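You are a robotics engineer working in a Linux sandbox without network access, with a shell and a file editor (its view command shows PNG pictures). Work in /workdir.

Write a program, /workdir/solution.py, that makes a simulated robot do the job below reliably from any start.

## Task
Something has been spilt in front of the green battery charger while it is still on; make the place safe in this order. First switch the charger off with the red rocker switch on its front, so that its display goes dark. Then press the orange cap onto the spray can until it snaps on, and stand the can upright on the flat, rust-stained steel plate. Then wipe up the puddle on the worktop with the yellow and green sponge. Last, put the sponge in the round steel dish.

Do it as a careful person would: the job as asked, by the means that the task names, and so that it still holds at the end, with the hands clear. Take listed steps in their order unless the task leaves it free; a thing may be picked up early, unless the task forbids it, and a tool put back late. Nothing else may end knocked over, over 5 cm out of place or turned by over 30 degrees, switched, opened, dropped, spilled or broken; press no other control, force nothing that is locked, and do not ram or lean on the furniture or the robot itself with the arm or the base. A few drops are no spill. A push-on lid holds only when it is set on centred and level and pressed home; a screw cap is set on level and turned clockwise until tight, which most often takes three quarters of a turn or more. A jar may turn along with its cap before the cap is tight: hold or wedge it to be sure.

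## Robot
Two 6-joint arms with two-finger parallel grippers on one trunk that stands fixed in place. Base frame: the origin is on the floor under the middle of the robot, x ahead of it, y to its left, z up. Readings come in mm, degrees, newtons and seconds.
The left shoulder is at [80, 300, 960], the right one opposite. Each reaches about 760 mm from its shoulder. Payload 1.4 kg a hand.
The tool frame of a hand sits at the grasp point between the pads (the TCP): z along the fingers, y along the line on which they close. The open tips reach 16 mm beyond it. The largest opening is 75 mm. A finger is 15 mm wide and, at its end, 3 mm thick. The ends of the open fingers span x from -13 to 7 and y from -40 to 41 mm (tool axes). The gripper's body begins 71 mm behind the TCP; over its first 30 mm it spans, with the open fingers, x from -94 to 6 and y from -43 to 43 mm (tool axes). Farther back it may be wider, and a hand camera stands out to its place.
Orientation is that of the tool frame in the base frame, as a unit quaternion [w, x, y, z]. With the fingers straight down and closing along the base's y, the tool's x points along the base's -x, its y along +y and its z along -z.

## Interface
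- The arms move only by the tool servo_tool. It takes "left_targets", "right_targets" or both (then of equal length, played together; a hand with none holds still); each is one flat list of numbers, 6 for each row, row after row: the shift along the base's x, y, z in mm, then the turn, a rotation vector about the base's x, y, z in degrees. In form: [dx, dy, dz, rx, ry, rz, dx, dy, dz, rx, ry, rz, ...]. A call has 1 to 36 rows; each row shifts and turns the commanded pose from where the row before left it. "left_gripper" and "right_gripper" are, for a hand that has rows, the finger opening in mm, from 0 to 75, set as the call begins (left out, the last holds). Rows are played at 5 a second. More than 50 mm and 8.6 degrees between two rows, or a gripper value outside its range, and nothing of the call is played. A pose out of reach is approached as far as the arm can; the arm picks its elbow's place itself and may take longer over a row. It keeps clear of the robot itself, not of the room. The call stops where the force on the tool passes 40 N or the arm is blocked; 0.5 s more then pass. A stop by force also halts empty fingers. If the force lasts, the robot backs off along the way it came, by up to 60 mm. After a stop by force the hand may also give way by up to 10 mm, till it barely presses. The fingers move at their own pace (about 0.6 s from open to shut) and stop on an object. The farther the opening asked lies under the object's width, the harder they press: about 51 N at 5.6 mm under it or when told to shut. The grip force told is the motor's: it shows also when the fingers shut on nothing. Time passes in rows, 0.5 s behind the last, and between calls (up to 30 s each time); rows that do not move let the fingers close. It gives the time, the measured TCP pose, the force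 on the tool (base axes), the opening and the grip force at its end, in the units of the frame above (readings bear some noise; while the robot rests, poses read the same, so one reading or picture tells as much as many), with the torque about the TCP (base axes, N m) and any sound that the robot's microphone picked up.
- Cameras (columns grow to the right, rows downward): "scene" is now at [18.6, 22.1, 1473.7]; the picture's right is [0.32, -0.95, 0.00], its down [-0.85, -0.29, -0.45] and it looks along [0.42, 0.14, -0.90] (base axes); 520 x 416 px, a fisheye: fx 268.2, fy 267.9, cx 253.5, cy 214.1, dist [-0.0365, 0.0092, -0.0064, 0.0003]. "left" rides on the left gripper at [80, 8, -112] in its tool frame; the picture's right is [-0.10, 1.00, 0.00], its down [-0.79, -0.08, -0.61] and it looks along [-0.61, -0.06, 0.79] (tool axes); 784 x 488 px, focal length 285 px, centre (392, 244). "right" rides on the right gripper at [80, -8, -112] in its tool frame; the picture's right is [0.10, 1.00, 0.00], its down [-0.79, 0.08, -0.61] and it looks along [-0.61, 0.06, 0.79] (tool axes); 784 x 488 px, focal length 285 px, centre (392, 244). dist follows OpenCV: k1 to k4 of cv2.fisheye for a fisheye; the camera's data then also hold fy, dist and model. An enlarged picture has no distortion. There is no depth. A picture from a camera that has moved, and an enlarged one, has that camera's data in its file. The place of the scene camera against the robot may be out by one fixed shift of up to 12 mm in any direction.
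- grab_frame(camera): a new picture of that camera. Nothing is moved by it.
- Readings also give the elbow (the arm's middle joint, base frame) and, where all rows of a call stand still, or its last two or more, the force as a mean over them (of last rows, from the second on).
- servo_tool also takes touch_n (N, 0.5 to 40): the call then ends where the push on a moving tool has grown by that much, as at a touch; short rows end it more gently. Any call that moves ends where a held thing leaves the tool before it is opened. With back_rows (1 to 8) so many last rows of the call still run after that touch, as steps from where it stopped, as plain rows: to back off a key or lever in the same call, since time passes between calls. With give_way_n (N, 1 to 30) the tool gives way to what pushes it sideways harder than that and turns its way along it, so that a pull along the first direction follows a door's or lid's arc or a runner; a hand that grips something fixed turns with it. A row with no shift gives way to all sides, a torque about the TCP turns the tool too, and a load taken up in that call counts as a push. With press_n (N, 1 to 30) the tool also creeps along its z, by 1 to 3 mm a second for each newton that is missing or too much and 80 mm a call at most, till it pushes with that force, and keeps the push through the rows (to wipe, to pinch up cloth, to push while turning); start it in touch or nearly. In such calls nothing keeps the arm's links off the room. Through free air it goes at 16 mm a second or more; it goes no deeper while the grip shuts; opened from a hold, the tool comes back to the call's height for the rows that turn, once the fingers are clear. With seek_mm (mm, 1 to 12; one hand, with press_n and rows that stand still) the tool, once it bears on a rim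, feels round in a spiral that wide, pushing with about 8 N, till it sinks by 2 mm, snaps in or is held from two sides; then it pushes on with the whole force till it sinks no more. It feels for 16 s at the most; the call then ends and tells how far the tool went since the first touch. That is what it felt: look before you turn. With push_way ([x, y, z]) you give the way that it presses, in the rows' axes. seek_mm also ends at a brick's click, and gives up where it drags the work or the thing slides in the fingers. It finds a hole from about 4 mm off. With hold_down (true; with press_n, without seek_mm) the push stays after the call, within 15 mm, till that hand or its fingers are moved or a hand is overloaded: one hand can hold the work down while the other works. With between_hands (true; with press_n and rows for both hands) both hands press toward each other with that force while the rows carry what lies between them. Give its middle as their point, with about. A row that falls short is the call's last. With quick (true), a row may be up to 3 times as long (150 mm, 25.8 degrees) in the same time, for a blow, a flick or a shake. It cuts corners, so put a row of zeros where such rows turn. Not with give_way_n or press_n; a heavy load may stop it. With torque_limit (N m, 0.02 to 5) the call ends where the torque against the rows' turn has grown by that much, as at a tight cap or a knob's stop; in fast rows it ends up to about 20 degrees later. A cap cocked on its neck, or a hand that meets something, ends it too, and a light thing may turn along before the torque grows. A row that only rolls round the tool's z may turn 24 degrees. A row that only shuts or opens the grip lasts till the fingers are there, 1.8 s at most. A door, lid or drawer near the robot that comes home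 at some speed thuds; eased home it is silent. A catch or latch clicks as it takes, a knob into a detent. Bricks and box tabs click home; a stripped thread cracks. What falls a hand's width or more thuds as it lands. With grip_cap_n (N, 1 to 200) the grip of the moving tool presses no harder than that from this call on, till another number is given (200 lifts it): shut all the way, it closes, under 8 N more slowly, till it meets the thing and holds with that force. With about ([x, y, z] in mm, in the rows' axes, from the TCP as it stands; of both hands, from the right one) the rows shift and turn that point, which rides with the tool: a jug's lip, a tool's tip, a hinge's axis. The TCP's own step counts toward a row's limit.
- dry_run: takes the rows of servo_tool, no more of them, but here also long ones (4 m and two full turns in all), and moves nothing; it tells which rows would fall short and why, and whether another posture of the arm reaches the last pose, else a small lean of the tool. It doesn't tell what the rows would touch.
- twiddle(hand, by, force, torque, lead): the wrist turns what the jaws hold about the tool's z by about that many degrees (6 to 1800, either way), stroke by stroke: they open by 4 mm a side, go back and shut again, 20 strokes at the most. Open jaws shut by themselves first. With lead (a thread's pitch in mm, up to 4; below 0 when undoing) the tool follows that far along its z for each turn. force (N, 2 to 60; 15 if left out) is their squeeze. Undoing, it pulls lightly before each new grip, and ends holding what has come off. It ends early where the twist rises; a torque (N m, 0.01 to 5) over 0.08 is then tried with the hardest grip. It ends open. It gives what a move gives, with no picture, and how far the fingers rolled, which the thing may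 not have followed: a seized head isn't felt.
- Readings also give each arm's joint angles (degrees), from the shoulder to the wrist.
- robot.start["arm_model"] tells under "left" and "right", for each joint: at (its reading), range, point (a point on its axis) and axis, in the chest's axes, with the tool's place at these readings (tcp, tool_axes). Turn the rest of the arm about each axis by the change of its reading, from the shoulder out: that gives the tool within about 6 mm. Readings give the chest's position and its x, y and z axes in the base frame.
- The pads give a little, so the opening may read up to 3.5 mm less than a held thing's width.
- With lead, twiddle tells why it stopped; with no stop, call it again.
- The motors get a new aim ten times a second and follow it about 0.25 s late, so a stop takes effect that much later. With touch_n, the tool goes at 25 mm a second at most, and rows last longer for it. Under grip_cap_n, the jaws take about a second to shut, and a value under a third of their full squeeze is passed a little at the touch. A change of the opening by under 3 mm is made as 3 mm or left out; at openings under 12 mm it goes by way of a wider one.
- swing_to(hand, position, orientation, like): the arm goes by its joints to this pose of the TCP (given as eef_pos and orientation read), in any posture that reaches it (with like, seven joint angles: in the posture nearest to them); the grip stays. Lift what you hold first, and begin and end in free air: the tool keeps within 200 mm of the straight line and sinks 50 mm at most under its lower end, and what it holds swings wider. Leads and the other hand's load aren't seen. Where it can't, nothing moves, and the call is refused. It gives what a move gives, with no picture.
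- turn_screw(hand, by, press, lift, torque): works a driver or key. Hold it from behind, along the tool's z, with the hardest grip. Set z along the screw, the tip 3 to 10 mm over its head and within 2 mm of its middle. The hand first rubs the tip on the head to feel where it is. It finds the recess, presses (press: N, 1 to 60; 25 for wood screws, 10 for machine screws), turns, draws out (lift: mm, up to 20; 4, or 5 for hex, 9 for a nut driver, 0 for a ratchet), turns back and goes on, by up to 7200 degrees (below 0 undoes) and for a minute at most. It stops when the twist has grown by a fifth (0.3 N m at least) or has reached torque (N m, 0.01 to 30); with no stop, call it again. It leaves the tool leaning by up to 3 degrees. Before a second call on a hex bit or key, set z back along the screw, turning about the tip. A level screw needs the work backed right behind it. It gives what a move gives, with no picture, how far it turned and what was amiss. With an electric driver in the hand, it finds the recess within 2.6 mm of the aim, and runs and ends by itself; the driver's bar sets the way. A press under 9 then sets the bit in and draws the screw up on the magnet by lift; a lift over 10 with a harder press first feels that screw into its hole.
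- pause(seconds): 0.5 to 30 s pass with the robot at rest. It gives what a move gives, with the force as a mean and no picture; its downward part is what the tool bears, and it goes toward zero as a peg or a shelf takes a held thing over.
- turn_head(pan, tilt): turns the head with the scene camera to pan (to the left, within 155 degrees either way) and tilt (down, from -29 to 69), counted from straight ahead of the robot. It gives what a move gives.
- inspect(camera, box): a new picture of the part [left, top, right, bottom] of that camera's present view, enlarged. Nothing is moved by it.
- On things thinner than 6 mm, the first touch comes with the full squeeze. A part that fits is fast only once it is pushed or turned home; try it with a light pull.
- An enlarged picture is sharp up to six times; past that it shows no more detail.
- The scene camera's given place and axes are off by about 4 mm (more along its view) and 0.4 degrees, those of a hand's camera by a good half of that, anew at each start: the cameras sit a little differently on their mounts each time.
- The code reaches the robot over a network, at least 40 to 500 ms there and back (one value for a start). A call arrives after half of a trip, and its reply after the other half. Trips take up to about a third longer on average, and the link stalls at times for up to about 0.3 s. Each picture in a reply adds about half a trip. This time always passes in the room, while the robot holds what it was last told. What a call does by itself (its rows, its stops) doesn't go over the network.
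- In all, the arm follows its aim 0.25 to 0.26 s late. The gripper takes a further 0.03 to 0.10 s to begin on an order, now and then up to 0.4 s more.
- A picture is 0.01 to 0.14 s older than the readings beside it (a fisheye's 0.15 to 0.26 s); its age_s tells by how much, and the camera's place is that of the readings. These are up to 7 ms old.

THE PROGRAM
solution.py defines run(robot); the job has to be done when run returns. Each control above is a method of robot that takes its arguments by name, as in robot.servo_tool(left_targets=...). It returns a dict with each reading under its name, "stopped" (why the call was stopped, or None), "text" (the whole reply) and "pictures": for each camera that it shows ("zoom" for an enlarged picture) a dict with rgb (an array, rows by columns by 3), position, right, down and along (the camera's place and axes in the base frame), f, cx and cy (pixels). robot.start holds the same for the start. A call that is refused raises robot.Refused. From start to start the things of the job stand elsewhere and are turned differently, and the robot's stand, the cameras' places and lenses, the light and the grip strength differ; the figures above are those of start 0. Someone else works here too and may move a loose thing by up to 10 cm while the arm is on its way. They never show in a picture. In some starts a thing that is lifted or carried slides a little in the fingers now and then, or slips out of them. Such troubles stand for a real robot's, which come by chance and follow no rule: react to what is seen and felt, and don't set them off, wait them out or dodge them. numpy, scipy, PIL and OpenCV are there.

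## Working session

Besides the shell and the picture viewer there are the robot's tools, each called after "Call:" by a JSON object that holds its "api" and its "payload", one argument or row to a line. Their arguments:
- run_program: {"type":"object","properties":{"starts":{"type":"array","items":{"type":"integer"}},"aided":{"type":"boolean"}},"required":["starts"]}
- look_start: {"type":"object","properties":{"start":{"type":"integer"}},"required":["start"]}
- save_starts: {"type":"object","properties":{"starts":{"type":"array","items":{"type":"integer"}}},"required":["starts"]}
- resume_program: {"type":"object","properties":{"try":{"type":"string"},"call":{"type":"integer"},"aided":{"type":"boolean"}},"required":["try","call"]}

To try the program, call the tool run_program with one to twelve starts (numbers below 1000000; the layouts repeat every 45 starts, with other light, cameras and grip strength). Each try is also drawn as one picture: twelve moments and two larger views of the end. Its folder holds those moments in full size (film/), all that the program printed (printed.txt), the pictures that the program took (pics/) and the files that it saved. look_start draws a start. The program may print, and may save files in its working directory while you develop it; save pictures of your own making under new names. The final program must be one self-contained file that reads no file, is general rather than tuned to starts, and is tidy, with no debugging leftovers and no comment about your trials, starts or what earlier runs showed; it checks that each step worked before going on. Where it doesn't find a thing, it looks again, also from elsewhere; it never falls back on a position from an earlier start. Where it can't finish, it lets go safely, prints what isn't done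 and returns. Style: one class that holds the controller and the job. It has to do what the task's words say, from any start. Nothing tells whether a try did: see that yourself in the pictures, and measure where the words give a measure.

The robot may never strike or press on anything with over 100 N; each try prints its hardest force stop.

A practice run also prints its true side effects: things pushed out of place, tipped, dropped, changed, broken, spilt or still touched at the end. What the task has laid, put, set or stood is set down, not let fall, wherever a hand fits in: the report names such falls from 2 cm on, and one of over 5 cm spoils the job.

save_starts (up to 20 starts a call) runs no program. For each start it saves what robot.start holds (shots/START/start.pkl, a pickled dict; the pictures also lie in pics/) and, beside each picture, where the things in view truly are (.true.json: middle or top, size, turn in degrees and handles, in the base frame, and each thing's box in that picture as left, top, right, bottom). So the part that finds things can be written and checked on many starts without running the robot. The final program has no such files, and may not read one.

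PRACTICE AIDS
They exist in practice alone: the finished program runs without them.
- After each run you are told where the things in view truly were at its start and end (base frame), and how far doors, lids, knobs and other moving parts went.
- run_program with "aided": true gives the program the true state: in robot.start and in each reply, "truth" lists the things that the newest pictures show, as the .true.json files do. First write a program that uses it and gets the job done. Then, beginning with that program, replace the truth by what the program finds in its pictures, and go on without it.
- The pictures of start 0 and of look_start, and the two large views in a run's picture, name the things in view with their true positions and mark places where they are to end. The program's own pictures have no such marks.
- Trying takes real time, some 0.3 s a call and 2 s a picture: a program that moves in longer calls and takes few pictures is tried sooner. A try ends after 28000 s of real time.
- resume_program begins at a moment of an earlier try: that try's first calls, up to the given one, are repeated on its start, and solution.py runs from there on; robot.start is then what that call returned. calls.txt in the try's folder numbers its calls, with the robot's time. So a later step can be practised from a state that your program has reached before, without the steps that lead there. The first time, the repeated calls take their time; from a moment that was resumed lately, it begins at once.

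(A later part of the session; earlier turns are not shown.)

```bash
cd /workdir && sed -n 1,420p dev/p6_job.py
```

```text
# ---------------------------------------------------------------- the controller and the job

OUTLINES = {"cap": cap_outline, "can": can_outline, "capped can": capped_can_outline, "rocker": rocker_outline,
            "charger": charger_side_outline, "sponge": sponge_outline}
SPOTTERS = {"charger": spot_charger, "can": spot_can, "cap": spot_cap, "capped can": spot_capped_can,
            "plate": spot_plate, "sponge": spot_sponge, "dish": spot_dish}
LOADS = {"cap": CAP_SHAPE[::9], "capped can": CAN_SHAPE[::9], "sponge": SPONGE_SHAPE[::3]}
# By how many degrees a picture may put a thing's lean right, where its outline tells little of that.
TILT_SLACK = {"can": 1.0, "capped can": 0.4}
# The height of each thing's middle, and the radius of a ball that holds it.
BALLS = {"cap": (23, 42), "can": (85, 95), "capped can": (85, 95), "rocker": (0, 25), "charger": (66, 150),
         "plate": (6, 95), "sponge": (16, 60), "dish": (21, 80)}


class Job:
    """Makes the place safe. All poses are kept in the frame in which the scene camera sees the things."""

    def __init__(self, robot):
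        self.robot, self.now = robot, robot.start
        self.things, self.edge, self.puddle = {}, None, None
        self.head_view, self.mounts = None, {}
        self.heard, self.clicked, self.snapped = "", False, False
        self.doubted, self.slide_limit = set(), 20
        self.dice = np.random.default_rng(0)
        self.load, self.held = dict.fromkeys(SIDE), dict.fromkeys(SIDE)
        self.aim = {hand: self.reading(hand) for hand in SIDE}
        self.force = {hand: np.zeros(3) for hand in SIDE}
        self.senses = {hand: np.zeros(6) for hand in SIDE}
        self.bias = {hand: np.zeros(6) for hand in SIDE}
        self.shift = {hand: np.zeros(3) for hand in SIDE}
        self.skew = {hand: np.eye(3) for hand in SIDE}

    # ------------------------------------------------------------ moving

    def reading(self, hand):
        """The tool's pose as the motors tell it."""
        w, x, y, z = self.now[hand + "_orientation"]
        return np.array(self.now[hand + "_eef_pos"], float), Rotation.from_quat([x, y, z, w]).as_matrix()

    def pose(self, hand):
        """The tool's pose, corrected by what its camera has seen."""
        place, axes = self.reading(hand)
        return place + self.shift[hand], self.skew[hand] @ axes

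    def opening(self, hand):
        return self.now[hand + "_opening"]

    def servo(self, hand, aims, **options):
        """Plays rows that lead the commanded pose through some poses, and keeps track of where that ends."""
        while aims:
            poses = [self.aim[hand]]
            for aim in aims:
                way = step_between(poses[-1], aim)
                count = int(max(np.linalg.norm(way[:3]) / 45, np.linalg.norm(way[3:]) / 8)) + 1
                poses += zip(*between(poses[-1], aim, count))
            rows = np.array([step_between(*pair) for pair in zip(poses, poses[1:37])]).round(4)
            self.now = self.robot.servo_tool(**{hand + "_targets": rows.ravel().tolist()}, **options)
            self.heard += str(self.now.get("heard", ""))
            self.aim[hand], aims = poses[len(rows)], poses[len(rows) + 1:]
            short = re.search(r"out of reach.*?row (\d+).*?short by ([\d.]+) mm and ([\d.]+) deg", self.now["text"])
            if self.now["stopped"]:
                self.aim[hand] = self.reading(hand)
                lost = re.search(r"row (\d+).*left the tool", self.now["stopped"])
                if lost and self.gripping(hand):
                    aims = poses[int(lost[1]) + 1:]
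                elif rows.any():
                    raise RuntimeError(f"the {hand} arm was stopped ({self.now['stopped']})")
            elif short:
                row, (place, axes) = rows[int(short[1]) - 1], poses[int(short[1])]
                missing = float(short[2]) + float(short[3])
                share = min(missing / (np.linalg.norm(row.reshape(2, 3), axis=1).sum() + 0.1), 1)
                self.aim[hand] = place - share * row[:3], turn(-share * row[3:]) @ axes
                aims = poses[int(short[1]) + 1:]
                if missing > 10:
                    raise RuntimeError(f"the {hand} arm does not reach so far")

    def grip(self, hand, opening):
        self.servo(hand, [self.aim[hand]] * 5, **{hand + "_gripper": opening})

    def follow(self, hand, path):
        """Leads the tool through poses, a row for each, exerting the force that goes with each."""
        old, aims, bias = self.reading(hand), [], self.bias[hand]
        for place, axes, force in path:
            new = place - self.shift[hand], self.skew[hand].T @ axes
            self.senses[hand] = np.clip(self.senses[hand] + joint_turns(hand, old, new) / 0.3, -1, 1)
            aims.append(aim_for(hand, new[0] + bias[:3], turn(bias[3:]) @ new[1], force, self.senses[hand]))
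            old = new
        self.force[hand] = np.zeros(3)
        self.servo(hand, aims)
        self.force[hand] = np.array(path[-1][2], float)

    def line(self, hand, start, goal, step):
        """The straight path between two poses, by so many mm a row."""
        way = step_between(start, goal)
        count = int(max(np.linalg.norm(way[:3]), 4.2 * np.linalg.norm(way[3:])) / step) + 1
        return [(*pose, self.force[hand]) for pose in zip(*between(start, goal, count))]

    def move(self, hand, place, axes=None, step=30.0):
        here = self.pose(hand)
        self.follow(hand, self.line(hand, here, (place, here[1] if axes is None else axes), step))

    def settle(self, hand, place, axes, way, within=1.8, step=15.0):
        """Comes to a pose along a direction; on a miss it comes again the same way, so that friction acts the same."""
        run_up, bias, short = (place - 14 * way, axes), self.bias[hand], 0.0
        for _ in range(4):
            path = self.line(hand, self.pose(hand), run_up, step)
            self.follow(hand, path + self.line(hand, run_up, (place, axes), 6))
            miss = step_between(self.pose(hand), (place, axes))
            if np.linalg.norm(miss[:3]) < within and np.linalg.norm(miss[3:]) < 0.6 * within:
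                return
            if short > 7 and miss[:3] @ way > max(0.65 * short, 7):
                self.bias[hand] = bias
                self.move(hand, place - (short + 14) * way, axes, step)
                raise RuntimeError(f"something is in the {hand} hand's way")
            short = miss[:3] @ way
            self.bias[hand] = np.clip(self.bias[hand] + 0.9 * miss, -BIAS_LIMIT, BIAS_LIMIT)
        if np.linalg.norm(miss[:3]) > within + 7:
            raise RuntimeError(f"the {hand} hand does not get to its place")

    def press(self, hand, way, depth, force):
        """Goes a few mm along a direction, builds up a force there without losing the pose, and eases off."""
        place, axes = self.pose(hand)
        path = [(place + d * way, axes, self.force[hand]) for d in np.linspace(0, depth, int(depth / 4) + 2)[1:]]
        shares = np.r_[np.arange(1, 13) / 12, 1, 1, 1, np.arange(8)[::-1] / 8]
        starts = np.where(np.arange(len(shares)) < 12, 1 - shares, 0)[:, None] * self.force[hand]
        self.heard = ""
        self.follow(hand, path + [(place + depth * way, axes, f) for f in starts + shares[:, None] * force * way])

    def obstacles(self, *left_out):
        found = {"worktop": [solid([self.edge + 500, 0], 0, size=(1000, 3000))]}
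        for name, (place, axes) in self.things.items():
            found[name] = solids_of(name, place, heading(axes[:, 0]))
        return [obstacle for name in found if name not in left_out for obstacle in found[name]]

    def spheres(self, hand):
        """Spheres in tool axes that cover the hand and what it holds."""
        spheres = hand_spheres(hand, self.opening(hand))
        if not self.load[hand]:
            return spheres
        points = self.held[hand][0] + LOADS[self.load[hand]] @ self.held[hand][1].T
        return np.vstack([spheres, np.c_[points, np.zeros(len(points))]])

    def room(self, hand, places, axes):
        return arm_posture(hand, places - self.shift[hand], axes)[3]

    def radial(self, hand, place):
        return heading(place - self.shift[hand] - arm_foot(hand))

    def eased(self, hand, place, axes):
        """A pose on the way to the work, turned as little as it takes to give the joints room."""
        turns = grid(np.arange(0, 21, 4), np.arange(-16, 17, 4)) @ np.array([level(self.radial(hand, place) - 90), UP])
        frames = turn(turns) @ axes
        gap = clearance(hand, np.tile(place, (len(frames), 1)), frames, self.spheres(hand), self.obstacles())
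        room = self.room(hand, place, frames)
        score = np.minimum(room, 16) + np.minimum(gap, 20) - 0.3 * np.linalg.norm(turns, axis=1)
        return place, frames[np.argmax(score)]

    def travel(self, hand, place, axes, step=30.0):
        """Goes to a pose by the two stops that keep the hand and its load best clear of everything and in reach."""
        ends, obstacles, spheres = (self.pose(hand), (place, axes)), self.obstacles(), self.spheres(hand)

        def stops(detour):
            return [(p + row[:3], turn(row[3:]) @ a) for (p, a), row in zip(ends, detour) if row.any()] + [ends[1]]

        def cost(detour):
            legs = list(zip([ends[0], *stops(detour)], stops(detour)))
            lengths = np.array([np.linalg.norm(step_between(*leg) * [1, 1, 1, 3, 3, 3]) for leg in legs])
            counts = np.int32(lengths / 15) + 1
            places, frames = (np.vstack(part) for part in zip(*(between(*leg, n) for leg, n in zip(legs, counts))))
            tight = np.maximum(40 - clearance(hand, places, frames, spheres, obstacles), 0) / 13
            short = np.maximum(14 - self.room(hand, places, frames), 0) / 4
            return 60 * len(legs) + np.repeat(lengths / counts, counts) @ (1 + tight ** 4 + short ** 4)

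        heights = np.array([end[0][2] for end in ends])
        detours = [np.zeros((2, 6))]
        for rise, back in grid([0, 30, 60, 100, 150, 200], [0, 50, 110]):
            shifts = np.outer(max(heights.max(), heights.min() + rise) - heights, UP)
            detours.append(np.c_[shifts - [back * unit(a[:, 2] * [1, 1, 0]) for _, a in ends], np.zeros((2, 3))])
        least, best = min(((cost(detour), detour) for detour in detours), key=lambda pair: pair[0])
        free = [1, 1, 1, 0, 0, 0.25] if self.load[hand] else [1, 1, 1, 0.25, 0.25, 0.25]
        for count, spread in enumerate(np.linspace(50, 10, 200)):
            detour = best.copy()
            detour[count % 2] += spread * self.dice.standard_normal(6) * free
            least, best = min((least, best), (cost(detour), detour), key=lambda pair: pair[0])
        for stop in stops(best):
            self.settle(hand, *stop, np.zeros(3), 9, step)

    def unfold(self):
        """Brings both hands up from in front of the bench and out of the scene camera's view."""
        x, y, z, w = Rotation.from_matrix(tool_axes(0, 20)).as_quat().tolist()
        for hand, side in SIDE.items():
            self.now = self.robot.swing_to(hand=hand, position=[270, 310 * side, 1000], orientation=[w, x, y, z],
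                                           like=[0, -23, 0, 119, 64, 90, 0])
            self.aim[hand] = self.reading(hand)
            self.move(hand, *parking(hand))

    def park(self, hand):
        """Takes the hand out of the scene camera's view, keeping what it holds upright."""
        (place, axes), here = parking(hand), self.pose(hand)
        if self.load[hand]:
            axes = turn([0, 0, heading(axes[:, 1]) - heading(here[1][:, 1])]) @ here[1]
        if apart(place, here[0]) > 40:
            self.travel(hand, place, axes)

    # ------------------------------------------------------------ seeing

    def turn_head(self, pan, tilt):
        self.now = self.robot.turn_head(pan=pan, tilt=tilt)
        self.head_view = self.robot.grab_frame(camera="scene")["pictures"]["scene"]

    def mount(self, hand):
        """A hand camera's whole view, in tool axes."""
        if hand not in self.mounts:
            place, axes = self.reading(hand)
            pic = self.robot.grab_frame(camera=hand)["pictures"][hand]
            self.mounts[hand] = carried(pic, axes.T, -axes.T @ place)
        return self.mounts[hand]

    def look(self, camera, middle, radius):
        """An enlarged picture of the ball round a point."""
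        if camera == "scene":
            view = self.head_view
        else:
            place, axes = self.pose(camera)
            view = carried(self.mount(camera), axes, place)
        way = unit(middle - view["position"])
        across = unit(np.cross(view["down"], way))
        rim = project(view, middle + ring(radius, 0) @ np.array([across, np.cross(way, across), way]))
        size = np.array(view["rgb"].shape[1::-1])
        low = np.clip(rim.min(0), 0, size - 40)
        box = [int(v) for v in (*low, *np.clip(rim.max(0), low + 40, size))]
        pic = self.robot.inspect(camera=camera, box=box)["pictures"]["zoom"]
        if camera != "scene":
            pic = carried(pic, self.skew[camera], place - self.skew[camera] @ self.reading(camera)[0])
        return develop(pic)

    def survey(self, *names):
        """Finds everything on the worktop anew; looks on, also from elsewhere, for the things named."""
        found = {}
        for pan, tilt in HEAD_POSES:
            self.turn_head(pan, tilt)
            for aside in (0, 340, -340):
                pic = self.look("scene", np.array([620, aside, WORKTOP + 40]), 260)
                self.edge = self.edge or spot_edge(pic)
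                for name, spot in SPOTTERS.items():
                    seen = spot(pic)
                    if seen and (name not in found or seen[2] > found[name][2]):
                        found[name] = seen
            if self.edge and all(name in found for name in names):
                break
        found = {name: seen[:2] for name, seen in found.items()}
        self.things.update(found)
        for name in names:
            if name not in found:
                raise RuntimeError(f"the {name} is not to be seen")
        if not self.edge:
            raise RuntimeError("the worktop's edge is not to be seen")
        self.things = found

    def recheck(self, near, *left_out):
        """Tells which loose things round a point the scene camera shows, past the arm, to have been moved."""
        pic, moved = self.look("scene", near, 260), []
        for name, (place, _) in list(self.things.items()):
            if name not in ("charger", "rocker", *left_out) and apart(place, near) < 250:
                seen = SPOTTERS[name](pic)
                if seen and seen[2] > 0.45 and 20 < apart(seen[0], place) < 130:
                    self.things[name] = seen[:2]
                    moved.append(name)
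        return moved

    def doubt(self, name):
        """Breaks a step off, once for each thing, so that a thing that seems to have been moved is sought anew."""
        if name not in self.doubted:
            self.doubted.add(name)
            raise RuntimeError(f"the {name} seems to have been moved")

    def raised(self, name, height):
        """Puts right the place of a thing that stands so high over the worktop."""
        (place, axes), eye = self.things[name], self.head_view["position"]
        self.things[name] = place + (eye - place) * height / (eye[2] - place[2]), axes
        return self.things[name][0]

    def measure(self, pic, name, place, axes, span, least=0.42, slides=(0, 0, 0)):
        """A thing's pose in a hand camera's picture, sought within span mm of a guess, or where it may have slid."""
        tilt = TILT_SLACK.get(name, 3) * (1 if span > 12 else 0.4)
        steps = np.linspace(-span, span, min(int(span), 36) + 1)
        depths = steps[::9] if 20 < span < 50 else [0]
        way = unit(place + BALLS[name][0] * axes[:, 2] - pic["position"])
        across = unit(np.cross(pic["down"], way))
        shifts = grid(steps, steps, depths) @ np.array([across, np.cross(way, across), way])
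        shifts = (shifts[:, None] + slides).reshape(-1, 3)
        place, axes, share = fit(pic, OUTLINES[name], place, axes, shifts, (20, 20, 20, tilt, tilt, 3))
        if share < least:
            raise RuntimeError(f"the {name} is not where it was")
        return place, axes

    def register(self, hand, name, seen):
        """Corrects the hand's pose so that a thing which its camera has seen is where it is known to stand."""
        if name != "rocker" and apart(seen[0], self.things[name][0]) > 22:
            self.doubt(name)
        tool = self.pose(hand)[0]
        fix = np.eye(3) if name == "rocker" else swing(seen[1][:, 2], UP)
        self.skew[hand] = fix @ self.skew[hand]
        self.shift[hand] = self.shift[hand] + self.things[name][0] - tool - fix @ (seen[0] - tool)
        self.things[name] = self.things[name][0], fix @ seen[1] if name == "sponge" else self.things[name][1]

    def sight(self, hand, name, span):
        """Sets the hand right by the thing it is coming to, if all round that is still in its place."""
        place, axes = self.things[name]
        for other in self.recheck(place, name):
            self.doubt(other)
        pic = self.look(hand, place + BALLS[name][0] * UP, BALLS[name][1] + span)
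        self.register(hand, name, self.measure(pic, name, place, axes, span))

    # ------------------------------------------------------------ holding

    def gripping(self, hand):
        return self.opening(hand) > 15 and self.now[hand + "_grip_force"] > 1.2

    def take_up(self, hand, name, opening):
        """Shuts the fingers on a thing."""
        self.grip(hand, opening)
        if not self.gripping(hand):
            raise RuntimeError(f"the fingers did not shut on the {name}")
        self.load[hand] = name
        self.note_held(hand, self.things.pop(name))

    def note_held(self, hand, pose):
        place, axes = self.pose(hand)
        self.held[hand] = axes.T @ (pose[0] - place), axes.T @ pose[1]

    def held_pose(self, hand):
        place, axes = self.pose(hand)
        return place + axes @ self.held[hand][0], axes @ self.held[hand][1]

    def check_held(self, hand, pic=None):
        """Makes sure that the load is still there, and measures how it lies in the fingers where that shows."""
        name, (place, axes) = self.load[hand], self.held_pose(hand)
        if not self.gripping(hand):
            raise RuntimeError(f"the {name} has slipped out of the fingers")
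        if name == "sponge":
            return
        pic = pic or self.look(hand, place + BALLS[name][0] * axes[:, 2], BALLS[name][1] + 14)
        with contextlib.suppress(RuntimeError):
            if name == "cap":
                self.note_held(hand, self.measure(pic, name, place, axes, 14))
            else:
                inward = unit((pic["position"] - place) * [1, 1, 0])
                slides = grid(np.arange(-63, 8, 7), np.arange(-5, 26, 5)) @ np.array([UP, inward])
                seen = self.measure(pic, name, place, axes, 4, slides=slides)
                if abs(seen[0][2] - place[2]) > 5:
                    self.note_held(hand, seen)

    def pose_for_held(self, hand, foot, yaw=0.0):
        """The tool's pose with which its load stands upright at a place, turned by so many degrees."""
        (place, axes), held = self.pose(hand), self.held_pose(hand)
        fix = turn([0, 0, yaw]) @ swing(held[1][:, 2], UP)
        return foot + fix @ (place - held[0]), fix @ axes

    def place_held(self, hand, foot, within, yaw=0.0):
        self.settle(hand, *self.pose_for_held(hand, foot, yaw), -UP, within, 12)

    def turn_outward(self, hand, place):
        """The turn about the vertical that makes the fingers point away from the shoulder at a place."""
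        return wrap(self.radial(hand, place) + 90 - heading(self.pose(hand)[1][:, 1]))

    def set_down(self, hand, foot):
        """Lowers the load until it bears on what is under it, lets it go and draws the hand away."""
        self.place_held(hand, foot + 10 * UP, 3.5)
        self.press(hand, -UP, 10, 2.5 if self.load[hand] == "capped can" else 1)
        self.release(hand)

    def release(self, hand):
        name, pose = self.load[hand], self.held_pose(hand)
        self.grip(hand, 75)
        self.load[hand], self.things[name] = None, pose
        place, axes = self.pose(hand)
        away = 36 * UP if name == "sponge" else -95 * unit(axes[:, 2] * [1, 1, 0])
        self.move(hand, place + away, step=12)

    def free_spots(self, near, radius, *left_out):
        """Dry places on the worktop with so much room round them, the nearest to a point first."""
        spots = grid(self.edge + np.arange(radius + 10, 240, 15), near[1] + np.arange(-150, 151, 15), [WORKTOP])
        gaps = [distance_to(obstacle, spots) for obstacle in self.obstacles("worktop", *left_out)]
        if self.puddle is not None:
            gaps.append(np.linalg.norm(spots[:, None] - self.puddle[::10], axis=2).min(1))
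        spots = spots[np.min(gaps, 0) > radius]
        return spots[np.argsort(np.linalg.norm((spots - near)[:, :2], axis=1))]

    # ------------------------------------------------------------ the charger

    def find_rocker(self):
        place, axes = self.things["charger"]
        place = place + axes @ ROCKER_PLACE
        steps = np.arange(-20, 21, 2.0)
        place, _, share = fit(self.look("scene", place, 70), rocker_outline, place, axes @ turn([0, 12, 0]),
                              grid([0], steps, steps) @ axes.T, (0.01, 20, 20, 0.01, 0.01, 0.01))
        if share < 0.4:
            raise RuntimeError("the rocker switch is not to be seen")
        self.things["rocker"] = place, axes @ turn([0, 12, 0])
        return place, axes

    def press_rocker(self, hand):
        """Presses the lower half of the rocker with the shut fingers until it clicks."""
        rocker, front = self.find_rocker()
        inward, spot = front[:, 0], rocker + front @ [-2, 0, -10]
        choices = grid(np.arange(-20, 51, 5), np.arange(50, 86, 5), np.arange(-100, 101, 20))
        axes = front @ np.array([tool_axes(*choice) for choice in choices])
        fingers = axes[..., 2]
        stations = [spot + 4 * inward - 16 * fingers, spot - 10 * inward - 30 * fingers, spot - 76 * fingers]
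        spheres, obstacles = hand_spheres(hand, 0), self.obstacles("charger")
        gap = np.min([clearance(hand, places, axes, spheres, obstacles) for places in stations], 0)
        room = np.minimum(self.room(hand, stations[0], axes), self.room(hand, spot - 136 * fingers, axes))
        seen = np.mean([in_sight(spot + axes @ [80, 0, -back], np.tile(rocker, (len(axes), 1)), obstacles, margin)
                        for back in (188, 248) for margin in (5, 15)], 0)
        score = np.minimum(gap, room).clip(None, 30) - 0.02 * np.abs(choices[:, 2]) - 8 * (1 - seen)
        score[fingers @ inward < 0.6] = 0
        if score.max() < 3:
            raise RuntimeError("there is no free way to the rocker switch")
```

```bash
cd /workdir && sed -n 421,1000p dev/p6_job.py; cat dev/dbg.py
```

```text
        axes = axes[np.argmax(score)]
        touching = spot - 16 * axes[:, 2]
        self.grip(hand, 0)
        self.travel(hand, touching - 120 * axes[:, 2], axes)
        self.sight(hand, "rocker", 36)
        for dip, force in ((14, 8), (20, 10), (10, 11)):
            way = front @ turn([0, dip, 0])[:, 0]
            self.settle(hand, touching - 60 * axes[:, 2], axes, axes[:, 2], 4)
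            self.sight(hand, "rocker", 12)
            self.settle(hand, touching - 10 * way, axes, way)
            self.press(hand, way, 14, force)
            self.move(hand, touching - 20 * way, axes)
            self.clicked = "click" in self.heard
            if self.clicked:
                break
        self.move(hand, touching - 100 * axes[:, 2], axes)

    def display_lit(self, hand):
        """Whether the display glows, seen from far to the left; if the can hides it even so, the click has to tell."""
        self.travel(hand, *self.eased(hand, np.array([290.0, 570.0, 1100.0]), tool_axes(-15, 66)))
        self.grip(hand, 75)
        place, axes = self.things["charger"]
        pic = self.look(hand, place + BALLS["charger"][0] * UP, 250)
        seen = self.measure(pic, "charger", place, axes, 100, 0.3)
        free = in_sight(pic["position"], place + DIGITS @ axes.T, self.obstacles("charger"), 8)
        if free.mean() < 0.2:
            return not self.clicked
        return coverage(pic, "glow", seen[0] + DIGITS[free] @ seen[1].T) > 0.04

    def switch_off(self, hand="left"):
        self.survey("charger", "can", "cap")
        if not self.clicked:
            self.press_rocker(hand)
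        if self.display_lit(hand):
            self.clicked = False
            raise RuntimeError("the display is still lit")
        self.park(hand)

    # ------------------------------------------------------------ the can

    def take_cap(self, hand):
        """Takes the cap from the side, leaning so that the hand can also bring it over the can."""
        cap, can = self.things["cap"][0], self.things["can"][0]
        choices = grid(np.arange(-40, 61, 5), np.arange(44, 70, 2))
        axes = np.array([tool_axes(*choice) for choice in choices])
        hold, ahead = cap + CAP_GRIP * UP, unit(axes[..., 2] * [1, 1, 0])
        spheres = hand_spheres(hand, 75)
        gap = np.min([clearance(hand, hold - back * ahead, axes, spheres, self.obstacles("cap", "worktop"))
                      for back in (0, 25, 50)], 0)
        ground = np.min([clearance(hand, hold - back * ahead, axes, spheres, self.obstacles(*self.things))
                         for back in (0, 50)], 0)
        over_can = np.array([tool_axes(self.radial(hand, can), lean) for lean in choices[:, 1]])
        room = self.room(hand, hold, axes), self.room(hand, can + (CAN_HEIGHT + 12 + CAP_GRIP) * UP, over_can)
        askew = np.abs(choices[:, 0] - self.radial(hand, cap))
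        score = np.min([gap, 2 * ground, *room], 0).clip(None, 25) - 0.01 * askew
        best = np.argmax(score)
        if score[best] < 2:
            raise RuntimeError("there is no free way to the cap")
        axes, ahead = axes[best], ahead[best]
        self.grip(hand, 75)
        self.travel(hand, *self.eased(hand, hold - 90 * ahead + 35 * UP, axes))
        self.sight(hand, "cap", 36)
        self.settle(hand, *self.eased(hand, hold - 48 * ahead + 6 * UP, axes), ahead, 4)
        self.sight(hand, "cap", 12)
        self.settle(hand, hold, axes, ahead, step=10)
        self.sight(hand, "cap", 8)
        if np.linalg.norm(hold - self.pose(hand)[0]) > 2:
            self.settle(hand, hold, axes, ahead)
        self.take_up(hand, "cap", 0)
        self.move(hand, hold + 25 * UP, step=10)
        self.check_held(hand)

    def align_cap(self, hand, span):
        """Measures the held cap and the can in one picture."""
        can = self.things["can"]
        pic = self.look(hand, can[0] + 125 * UP, 95 + span)
        self.check_held(hand, pic)
        self.register(hand, "can", self.measure(pic, "can", *can, span, 0.7))

    def view_of_can(self, hand):
        """A pose short of the can from which its band shows between the held cap and the picture's edge."""
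        can = self.things["can"][0]
        out = level(self.radial(hand, can))
        foot = can + CAN_HEIGHT * UP - 95 * out
        place, axes = self.pose_for_held(hand, foot, self.turn_outward(hand, can))
        view = carried(self.mount(hand), axes, place)
        way = rays(view, [view["cx"], 0]) + 1.5 * unit(foot - CAP_RADIUS * out - view["position"])
        band = can + BAND_TOP * UP - CAN_RADIUS * out - view["position"]
        return place + max(band[2] - way[2] * (band @ out) / (way @ out), -15) * UP, axes

    def snap_cap(self, hand):
        """Sets the held cap on the can, centred and level, and presses it until it snaps."""
        can = self.things["can"][0]
        self.travel(hand, *self.view_of_can(hand), 20)
        self.align_cap(hand, 36)
        self.settle(hand, *self.view_of_can(hand), np.zeros(3), 5)
        self.align_cap(hand, 20)
        self.place_held(hand, can + (CAN_HEIGHT + 8) * UP - 45 * level(self.radial(hand, can)), 5)
        for force in (20, 22, 24, 26):
            self.place_held(hand, can + (CAN_HEIGHT + 8) * UP, 2.5)
            self.move(hand, *self.pose_for_held(hand, can + (CAP_SEAT + 16) * UP), 6)
            self.align_cap(hand, 12)
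            if apart(self.held_pose(hand)[0], can) < 8:
                self.place_held(hand, can + (CAP_SEAT + 9) * UP, 1.6)
                self.press(hand, -UP, 7, force)
                if "snap" in self.heard:
                    break
            self.move(hand, self.pose(hand)[0] + 20 * UP, step=10)
        else:
            raise RuntimeError("the cap does not snap on")
        self.snapped = True
        self.release(hand)

    def cap_can(self, hand="left"):
        if not self.load[hand] and not self.snapped:
            self.survey("can", "cap")
            self.take_cap(hand)
        elif not self.snapped:
            self.survey("can")
        if not self.snapped:
            self.snap_cap(hand)
            self.park(hand)
        self.survey("capped can")

    def take_can(self, hand):
        """Takes the capped can round its body, leaning so that the hand can also bring it over the plate."""
        can, plate = self.things["capped can"][0], self.things["plate"][0] + PLATE_SIZE[2] * UP
        choices = grid(np.arange(-30, 41, 5), np.arange(56, 71, 2))
        axes = np.array([tool_axes(*choice) for choice in choices])
        hold, ahead = can + CAN_GRIP * UP, unit(axes[..., 2] * [1, 1, 0])
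        gap = np.min([clearance(hand, hold - back * ahead, axes, hand_spheres(hand, 75), self.obstacles("capped can"))
                      for back in (0, 50)], 0)
        onward = np.array([tool_axes(self.radial(hand, plate), lean) for lean in choices[:, 1]])
        room = np.minimum(self.room(hand, hold + 50 * UP, axes), self.room(hand, plate + (CAN_GRIP + 50) * UP, onward))
        score = np.minimum(gap, room).clip(None, 25) - 0.02 * np.abs(choices - [self.radial(hand, can), 56]) @ [1, 5]
        best = np.argmax(score)
        if score[best] < 2:
            raise RuntimeError("there is no free way to the can")
        axes, ahead = axes[best], ahead[best]
        self.grip(hand, 75)
        self.travel(hand, hold - 100 * ahead, axes)
        self.sight(hand, "capped can", 36)
        self.settle(hand, hold - 52 * ahead, axes, ahead, 3)
        self.sight(hand, "capped can", 10)
        self.settle(hand, hold, axes, ahead, 2.2, 10)
        self.take_up(hand, "capped can", 0)
        place = self.pose(hand)[0]
        self.follow(hand, [(place, axes, share * CAN_WEIGHT * UP) for share in (0.5, 1)])
        self.settle(hand, place + CAN_LIFT * UP, axes, np.zeros(3), 5, 6)

    def carry_can(self, hand, foot):
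        """Brings the can's foot to a place in short stages, minding after each how it hangs in the fingers."""
        for _ in range(30):
            self.check_held(hand)
            here = self.held_pose(hand)[0]
            way = (foot - here) * [1, 1, 0]
            beside = min(distance_to(obstacle, np.r_[here[:2], WORKTOP]) for obstacle in self.obstacles("worktop"))
            if self.pose(hand)[0][2] - here[2] > CAN_GRIP + self.slide_limit and beside > CAN_RADIUS + 8:
                self.slide_limit += 10
                self.press(hand, -UP, max(here[2] - WORKTOP, 1), 2.5)
                self.release(hand)
                raise RuntimeError("the can has slid down in the fingers")
            if abs(foot[2] - here[2]) > 8:
                goal = here + (foot[2] - here[2]) * UP
            elif np.linalg.norm(way) > 5:
                goal = foot - way * max(1 - 28 / np.linalg.norm(way), 0)
            else:
                return
            yaw = np.clip(self.turn_outward(hand, goal), -8, 8)
            self.settle(hand, *self.pose_for_held(hand, goal, yaw), np.zeros(3), 5, 12)
        raise RuntimeError("the can does not get over the plate")

    def stand_can(self, hand="left"):
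        if self.load[hand]:
            self.survey("plate")
        else:
            self.survey("capped can", "plate")
            self.take_can(hand)
        top = self.things["plate"][0] + PLATE_SIZE[2] * UP
        if apart(self.pose(hand)[0], top) > 260:
            self.travel(hand, *self.pose_for_held(hand, top + CAN_LIFT * UP, self.turn_outward(hand, top)))
        for _ in range(2):
            self.recheck(self.things["plate"][0])
            self.carry_can(hand, self.things["plate"][0] + CAN_LIFT * UP)
        self.set_down(hand, self.things["plate"][0] + PLATE_SIZE[2] * UP)
        self.park(hand)
        self.survey("capped can", "plate")
        if apart(self.raised("capped can", PLATE_SIZE[2]), self.things["plate"][0]) > 30:
            raise RuntimeError("the can is not on the plate")

    # ------------------------------------------------------------ the sponge

    def sponge_grasps(self, hand, sponge, choices):
        """Tool poses across a sponge's width, for rows of yaw, lean, side tilt and two offsets, and their merit."""
        place, angle = sponge[0], heading(sponge[1][:, 0])
        yaw, lean, tilt, along, across = choices.T
        frames = (turn(np.outer(yaw + angle, UP)) @ turn(np.outer(tilt, [1, 0, 0]))
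                  @ turn(np.outer(-lean, [0, 1, 0])) @ tool_axes(0, 0))
        spheres, obstacles = hand_spheres(hand, 75), self.obstacles("sponge", "worktop")
        lowest = np.min((spheres[:, :3] @ frames.swapaxes(1, 2))[..., 2] - spheres[:, 3], 1)
        height = np.maximum(9 - lowest, SPONGE_GRIP)
        places = place + np.c_[along, across, height] @ turn([0, 0, angle]).T
        merit = np.min([clearance(hand, places, frames, spheres, obstacles), self.room(hand, places, frames),
                        self.room(hand, places + 45 * UP, frames) + 8], 0).clip(None, 25)
        body = solids_of("sponge", place, angle)
        tight = np.maximum(5.5 - clearance(hand, places, frames, spheres, body), 0)
        shallow = np.maximum(np.abs(along) + 25 * np.abs(np.sin(np.radians(yaw))) - 40, 0)
        flaws = np.c_[tilt, wrap(yaw, 180), along, across, tight, shallow, height - SPONGE_GRIP]
        return places, frames, merit - np.abs(flaws) @ [0.2, 0.15, 0.15, 0.1, 2.5, 3, 2]

    def working_grasp(self, hand, sponge):
        """The best grasp with which the sponge, kept flat, can also be brought past the puddle and into the dish."""
        choices = grid([-3, 0, 3, 177, 180, 183], np.arange(40, 57, 2), [0], [-14, 0, 14], [0])
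        places, frames, merit = self.sponge_grasps(hand, sponge, choices)
        puddle = self.puddle.mean(0)
        for foot in (self.things["dish"][0] + (DISH_HEIGHT + 12) * UP, puddle + 45 * level(self.radial(hand, puddle))):
            onward = turn(np.outer(self.radial(hand, foot) - np.array([heading(f[:, 2]) for f in frames]), UP))
            there = foot + (onward @ (places - sponge[0])[..., None])[..., 0]
            merit = np.minimum(merit, self.room(hand, there, onward @ frames))
        return choices[np.argmax(merit)], merit.max()

    def plan_turn(self, hand):
        """A grasp, a place and a turn with which the sponge can be laid so that the hand can work with it."""
        sponge = self.things["sponge"]
        choices = grid(np.add.outer([0, 180], np.arange(-32, 33, 8)).ravel(), np.arange(-24, 55, 6),
                       [-6, 0, 6], [-32, -18, 0, 18, 32], [0])
        for spread in (1, 1, 0.7, 0.5, 0.3, 0):
            choices = choices[np.argsort(-self.sponge_grasps(hand, sponge, choices)[2])[:60]]
            if spread:
                choices = np.vstack([choices, *(choices + spread * self.dice.normal(0, [4, 4, 3, 5, 3], (12, 60, 5)))])
        merit, plans = self.sponge_grasps(hand, sponge, choices)[2], []
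        for spot in self.free_spots(sponge[0], 62, "sponge")[:60:4]:
            for yaw in range(-90, 91, 15):
                laid = spot, turn([0, 0, yaw]) @ sponge[1]
                both = np.minimum(merit, self.sponge_grasps(hand, laid, choices)[2] + 3)
                effort = 0.03 * (apart(spot, sponge[0]) + abs(yaw))
                worth = both.max() + min(self.working_grasp(hand, laid)[1], 20) - effort
                plans.append((worth, both.max(), choices[np.argmax(both)], spot, yaw))
        if not plans or max(plans, key=lambda plan: plan[0])[1] < -20:
            raise RuntimeError("there is no free way to the sponge")
        return max(plans, key=lambda plan: plan[0])[2:]

    def grasp_sponge(self, hand, choice, opening):
        def grasp():
            return [part[0] for part in self.sponge_grasps(hand, self.things["sponge"], choice[None])[:2]]

        place, axes = grasp()
        self.grip(hand, 75)
        self.travel(hand, *self.eased(hand, place - 35 * axes[:, 2] + 48 * UP, axes))
        self.sight(hand, "sponge", 36)
        for within in (4, 1.8):
            place, axes = grasp()
            self.settle(hand, place + 28 * UP, axes, -UP, within)
            self.sight(hand, "sponge", 10)
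        place, axes = grasp()
        self.move(hand, place, axes, 6)
        high = self.pose(hand)[0][2] - place[2]
        if high > 3:
            self.move(hand, place - min(high, 7) * UP, axes, 6)
        if self.pose(hand)[0][2] - place[2] > 6:
            raise RuntimeError("the fingers do not get round the sponge")
        self.take_up(hand, "sponge", opening)
        self.move(hand, self.pose(hand)[0] + 20 * UP, step=10)
        if not self.gripping(hand):
            self.move(hand, place, step=10)
            self.release(hand)
            raise RuntimeError("the fingers have no good hold of the sponge")

    def take_sponge(self, hand):
        """Takes the sponge to work with it, after laying it better if the hand cannot take it so as it lies."""
        choice, merit = self.working_grasp(hand, self.things["sponge"])
        if merit < 10:
            choice, spot, yaw = self.plan_turn(hand)
            self.grasp_sponge(hand, choice, 44)
            self.place_held(hand, spot + 15 * UP, 4, yaw)
            self.set_down(hand, spot)
            self.park(hand)
            self.survey("sponge", "dish")
            choice, merit = self.working_grasp(hand, self.things["sponge"])
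            if merit < 5:
                raise RuntimeError("the sponge lies badly for the hand")
        self.grasp_sponge(hand, choice, 33)
        self.move(hand, self.pose(hand)[0] + 30 * UP, step=15)

    def hold_sponge_aside(self, hand):
        """Holds the sponge where the arm hides neither the dish nor the puddle, and finds the things anew."""
        if not self.load[hand]:
            self.survey("sponge", "dish")
            self.take_sponge(hand)
        beside = np.maximum(self.things["dish"][0] + [-60, 130 * SIDE[hand], 90], [self.edge + 60, -620, 0])
        self.travel(hand, *self.pose_for_held(hand, beside, self.turn_outward(hand, beside)), 20)
        self.check_held(hand)
        self.survey("dish")

    def wet_patches(self, near, radius):
        """The wet patches of the worktop round a point, the largest first."""
        patches = wet_points(self.look("scene", near, radius), self.obstacles("worktop"))
        return [patch for patch in patches if 15 < patch.mean(0)[0] - self.edge < 260]

    def find_puddle(self):
        for pan, tilt in HEAD_POSES:
            self.turn_head(pan, tilt)
            patches = self.wet_patches(np.array([self.edge + 130, 0, WORKTOP]), 260)
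            if patches and len(patches[0]) > 150:
                return np.vstack([patch for patch in patches if apart(patch.mean(0), patches[0].mean(0)) < 100])
        raise RuntimeError("the puddle is not to be seen")

    def scrub(self, hand, wet):
        """Rubs the sponge to and fro over some points, lane by lane, with a light push."""
        middle = (wet.min(0) + wet.max(0)) / 2
        out, push = level(self.radial(hand, middle)), 4.0
        side = np.cross(UP, out)
        lane, stroke = np.abs((wet - middle) @ np.c_[out, side]).max(0) + [-15, 40]
        place, axes = self.pose_for_held(hand, middle, self.turn_outward(hand, middle))
        spheres, obstacles, stations = self.spheres(hand), self.obstacles("worktop"), []
        for offset in np.linspace(-max(lane, 12), max(lane, 12), max(int(lane / 20) + 2, 3)):
            line = place + offset * out + np.outer(np.arange(-stroke, stroke + 5, 10), side)
            frames = np.array([axes] * len(line))
            line = line[(clearance(hand, line, frames, spheres, obstacles) > 8) & (self.room(hand, line, frames) > 8)]
            stations += [*line, *line[-2::-1]]
        if len(stations) < 3:
            raise RuntimeError("there is no room to wipe")
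        self.travel(hand, stations[0] + (DISH_HEIGHT + 12) * UP, axes, 20)
        self.settle(hand, stations[0] + 20 * UP, axes, -UP, 6)
        self.check_held(hand)
        drags = 0.6 * push * uniform_filter1d(unit(np.diff(stations, axis=0, prepend=stations[:1])), 3, axis=0)
        path = [(stations[0] + rise * UP, axes, np.zeros(3)) for rise in (15, 10, 5, 0)]
        path += [(stations[0], axes, -share * push * UP) for share in (0.33, 0.66)]
        path += [(station, axes, drag - push * UP) for station, drag in zip(stations, drags)]
        path += [(stations[-1], axes, share * path[-1][2]) for share in (0.66, 0.33, 0)]
        self.follow(hand, path + [(stations[-1] + rise * UP, axes, np.zeros(3)) for rise in (10, 20, 30)])
        self.check_held(hand)

    def wipe(self, hand="right"):
        if self.puddle is None:
            self.survey("sponge", "dish")
            self.puddle = self.find_puddle()
        wet, middle = [self.puddle], self.puddle.mean(0)
        self.hold_sponge_aside(hand)
        for _ in range(3):
            self.scrub(hand, np.vstack(wet))
            self.hold_sponge_aside(hand)
            wet = [patch for patch in self.wet_patches(middle, 130) if apart(patch.mean(0), middle) < 100]
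            if not wet:
                return
        raise RuntimeError("the worktop is still wet")

    def stow_sponge(self, hand="right"):
        self.hold_sponge_aside(hand)
        dish = self.things["dish"][0]
        self.travel(hand, *self.pose_for_held(hand, dish + (DISH_HEIGHT + 16) * UP, self.turn_outward(hand, dish)), 20)
        self.check_held(hand)
        self.set_down(hand, dish + DISH_FLOOR * UP)
        self.park(hand)
        self.survey("sponge", "dish")
        if apart(self.raised("sponge", DISH_FLOOR), self.things["dish"][0]) > 25:
            raise RuntimeError("the sponge is not in the dish")

    # ------------------------------------------------------------ the whole job

    def regroup(self):
        """After a mishap: notes what the hands still hold and takes them out of the way."""
        for hand in SIDE:
            if self.load[hand] and not self.gripping(hand):
                self.load[hand] = None
            if not self.load[hand]:
                self.force[hand] = np.zeros(3)
                self.grip(hand, 75)
            self.park(hand)
            if not self.load[hand]:
                self.shift[hand], self.skew[hand] = np.zeros(3), np.eye(3)

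    def let_go(self):
        """Sets down what the hands hold on a free part of the worktop."""
        for hand in SIDE:
            if self.load[hand]:
                self.survey()
                spots = self.free_spots(np.array([self.edge + 90, 100 * SIDE[hand], WORKTOP]), 55)
                if not len(spots):
                    raise RuntimeError(f"there is no room for the {self.load[hand]}")
                poses = [self.pose_for_held(hand, spot, self.turn_outward(hand, spot)) for spot in spots]
                places, frames = (np.array(part) for part in zip(*poses))
                gaps = [clearance(hand, places - back * unit(frames[..., 2] * [1, 1, 0]), frames,
                                  hand_spheres(hand, 75), self.obstacles("worktop")) for back in (0, 50, 100)]
                best = np.argmax(np.min([*gaps, 2 * self.room(hand, places, frames)], 0).clip(None, 40))
                self.travel(hand, places[best] + 25 * UP, frames[best])
                self.set_down(hand, spots[best])
                self.park(hand)

    def attempt(self, action):
        """Runs an action and tells whether it went through."""
        try:
            action()
        except (RuntimeError, LookupError, ValueError, self.robot.Refused) as trouble:
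            print(f"Trouble: {trouble}.")
            return False
        return True

    def run(self):
        steps = {"switch the charger off": self.switch_off, "press the cap onto the can": self.cap_can,
                 "stand the can on the plate": self.stand_can, "wipe up the puddle": self.wipe,
                 "put the sponge in the dish": self.stow_sponge}
        self.attempt(self.unfold)
        for words, step in list(steps.items()):
            for _ in range(5):
                if self.attempt(step):
                    del steps[words]
                    break
                self.attempt(self.regroup)
            else:
                self.attempt(self.let_go)
                print("Not done: " + "; ".join(steps) + ".")
                return
        print("The job is done.")


def run(robot):
    Job(robot).run()

import pickle, time, traceback, sys
np.set_printoptions(precision=1, suppress=True, linewidth=200)
_fit = fit
LOG = []
FITS = []
def fit(pic, outline, place, axes, shifts, slack):
    out = _fit(pic, outline, place, axes, shifts, slack)
    FITS.append((outline, place, axes, out))
    return out
def say(*a):
    LOG.append(' '.join(' '.join(str(x) for x in a).split()).replace('[ ', '[').replace(' ]', ']'))
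def bare(pic):
    return {k: v for k, v in pic.items() if k in ('rgb','position','right','down','along','f','cx','cy')}
def caller():
    names = [f.name for f in traceback.extract_stack() if f.name not in ('servo','follow','move','settle','caller','attempt','run','place_held','measure','check_held','<module>')]
    return '/'.join(names[-2:])
class Dbg(Job):
    count = 0
    def __init__(self, robot):
        super().__init__(robot)
        class Spy:
            def __getattr__(s, k): return getattr(robot, k)
            def servo_tool(s, **k):
                r = robot.servo_tool(**k)
                if r['stopped']: say('  STOP', r['stopped'][:70])
                if 'out of reach' in r['text']: say('  SHORT', [l for l in r['text'].split('\n') if 'out of reach' in l])
                return r
        self.robot = Spy()
    def servo(self, hand, rows, **o):
        w = step_between(self.aim[hand], rows[-1]); n = len(self.heard)
        try: super().servo(hand, rows, **o)
        finally:
            p, a = self.pose(hand)
            say(f"t{self.now['time']:.0f} {caller()} n{len(rows)} {w[:3]} > {p} op{self.opening(hand):.0f} g{self.now[hand+'_grip_force']:.0f}", self.heard[n:], *[l for l in self.now['text'].split('\n') if not l.startswith(('left', 'right', 'chest', 'time', 'head', 'heard', 'stop'))])
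    def measure(self, pic, name, place, axes, *a, **k):
        try:
            return super().measure(pic, name, place, axes, *a, **k)
        finally:
            ol, p0, a0, (p, ax, sh) = FITS[-1]
            im = pic['rgb'][..., ::-1].copy()
            for P, N, c in ol(pic, p, ax):
                for u in project(pic, P): cv2.circle(im, (int(u[0]*16), int(u[1]*16)), 14, (0, 255, 0), -1, cv2.LINE_AA, 4)
            Dbg.count += 1; tag = f'fit{Dbg.count:02d}_{name.replace(" ", "")}'
            cv2.imwrite(tag + '.jpg', im[::-1, ::-1])
            pickle.dump((bare(pic), name, place, axes, a, k), open(tag + '.pkl', 'wb'))
            h = 126 * ('can' in name)
            say(f'  {tag} {caller()} d {p+h*ax[:,2]-place-h*axes[:,2]} rot {turn_between(axes,ax)} share {sh:.2f}')
    def register(self, hand, *a, **k):
        super().register(hand, *a, **k)
        LOG[-1] += ' '.join(f' shift {self.shift[hand]} skew {turn_between(np.eye(3), self.skew[hand])}'.split(' ')).replace('  ', ' ')
    def settle(self, hand, place, axes, way, within=1.8, step=15.0):
        n = len(LOG)
        try: super().settle(hand, place, axes, way, within, step)
        finally:
            k = len(LOG) - n; LOG[-1] += ' '.join(f' SETTLE x{k} w{within} miss {step_between(self.pose(hand), (place, axes))} bias {self.bias[hand][:3]}'.split(' ')).replace('  ', ' ')
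    def look(self, camera, middle, radius):
        self.last = super().look(camera, middle, radius)
        if camera == 'scene':
            Dbg.count += 1; tag = f'sc{Dbg.count:02d}'
            pickle.dump(bare(self.last), open(tag + '.pkl', 'wb')); self.tag = tag
        return self.last
    def survey(self, *a, **k):
        try: return super().survey(*a, **k)
        finally: say('SURVEY', self.tag, self.edge, *[f'{n} {p[:2]} {heading(ax[:,0]):.0f};' for n, (p, ax) in self.things.items()])
    def check_held(self, hand, pic=None):
        if self.load[hand] == 'sponge':
            place, axes = self.held_pose(hand); Dbg.count += 1
            pickle.dump((bare(self.look(hand, place, 130)), place, axes, self.things, caller()), open(f'held{Dbg.count}.pkl', 'wb'))
        return super().check_held(hand, pic)
    def recheck(self, near, *out):
        old = dict(self.things); moved = super().recheck(near, *out); res = []
        for n, (p, a) in old.items():
            if n not in ('charger', 'rocker', *out) and apart(p, near) < 250:
                s = SPOTTERS[n](self.last); res.append(f'{n}: ' + (f'{apart(s[0], p):.0f}mm {s[2]:.2f};' if s else 'unseen;'))
        say('RECHECK', self.tag, caller(), *res, 'MOVED' if moved else '', *moved)
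        return moved
    def display_lit(self, hand):
        g = super().display_lit(hand); say('GLOW', g); return g
    def wet_patches(self, *a):
        w = super().wet_patches(*a); say('WET', self.tag, [len(p) for p in w] or None, *[p.mean(0)[:2] for p in w])
        return w
    def attempt(self, action):
        def wrapped():
            try: action()
            except Exception as e:
                say('TROUBLE', action.__name__, repr(e)); raise
        say('STEP', action.__name__)
        return super().attempt(wrapped)
def flush():
    open('log.txt', 'w').write('\n'.join(LOG) + '\n')
def run(robot):
    try: Dbg(robot).run()
    finally: flush()
```

```bash
cd /workdir && nproc && cat dev/ed.py && cat dev/show.py && ls runs | tail -30 && python3 dev/show.py 3 500 038_start127/sc01 038_start127/sc02 038_start127/sc03 034_start110/sc01 034_start110/sc02 034_start110/sc03
```

```text
2
def sub(p, pairs):
    p='/workdir/dev/'+p; s=open(p).read()
    for a,b in pairs:
        assert s.count(a)==1,(s.count(a),a)
        s=s.replace(a,b)
    open(p,'w').write(s)
def between(p, start, end, new):
    p='/workdir/dev/'+p; s=open(p).read(); a=s.index(start); b=s.index(end,a+1) if end else len(s)
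    open(p,'w').write(s[:a]+new+s[b:])
import sys,pickle,cv2,numpy as np
ims=[]
for f in sys.argv[3:]:
    p=pickle.load(open('runs/'+f+'.pkl','rb')); p=p[0] if isinstance(p,tuple) else p
    im=cv2.resize(p['rgb'][...,::-1],(int(sys.argv[2]),)*2,interpolation=cv2.INTER_AREA).copy(); cv2.putText(im,f,(4,14),0,0.45,(0,0,255),1); ims.append(im)
c=int(sys.argv[1])
while len(ims)%c: ims.append(0*ims[0])
cv2.imwrite('v/m1.png',np.vstack([np.hstack(ims[i:i+c]) for i in range(0,len(ims),c)]))
036_start116
036_start117
036_start118
036_start119
036_start120
036_start121
036_start122
036_start123
036_start124
036_start125
037_start1
037_start14
037_start20
037_start26
037_start29
037_start40
037_start5
037_start9
038_start126
038_start127
038_start128
038_start129
038_start130
038_start131
038_start132
038_start133
038_start134
038_start135
038_start136
038_start137
```

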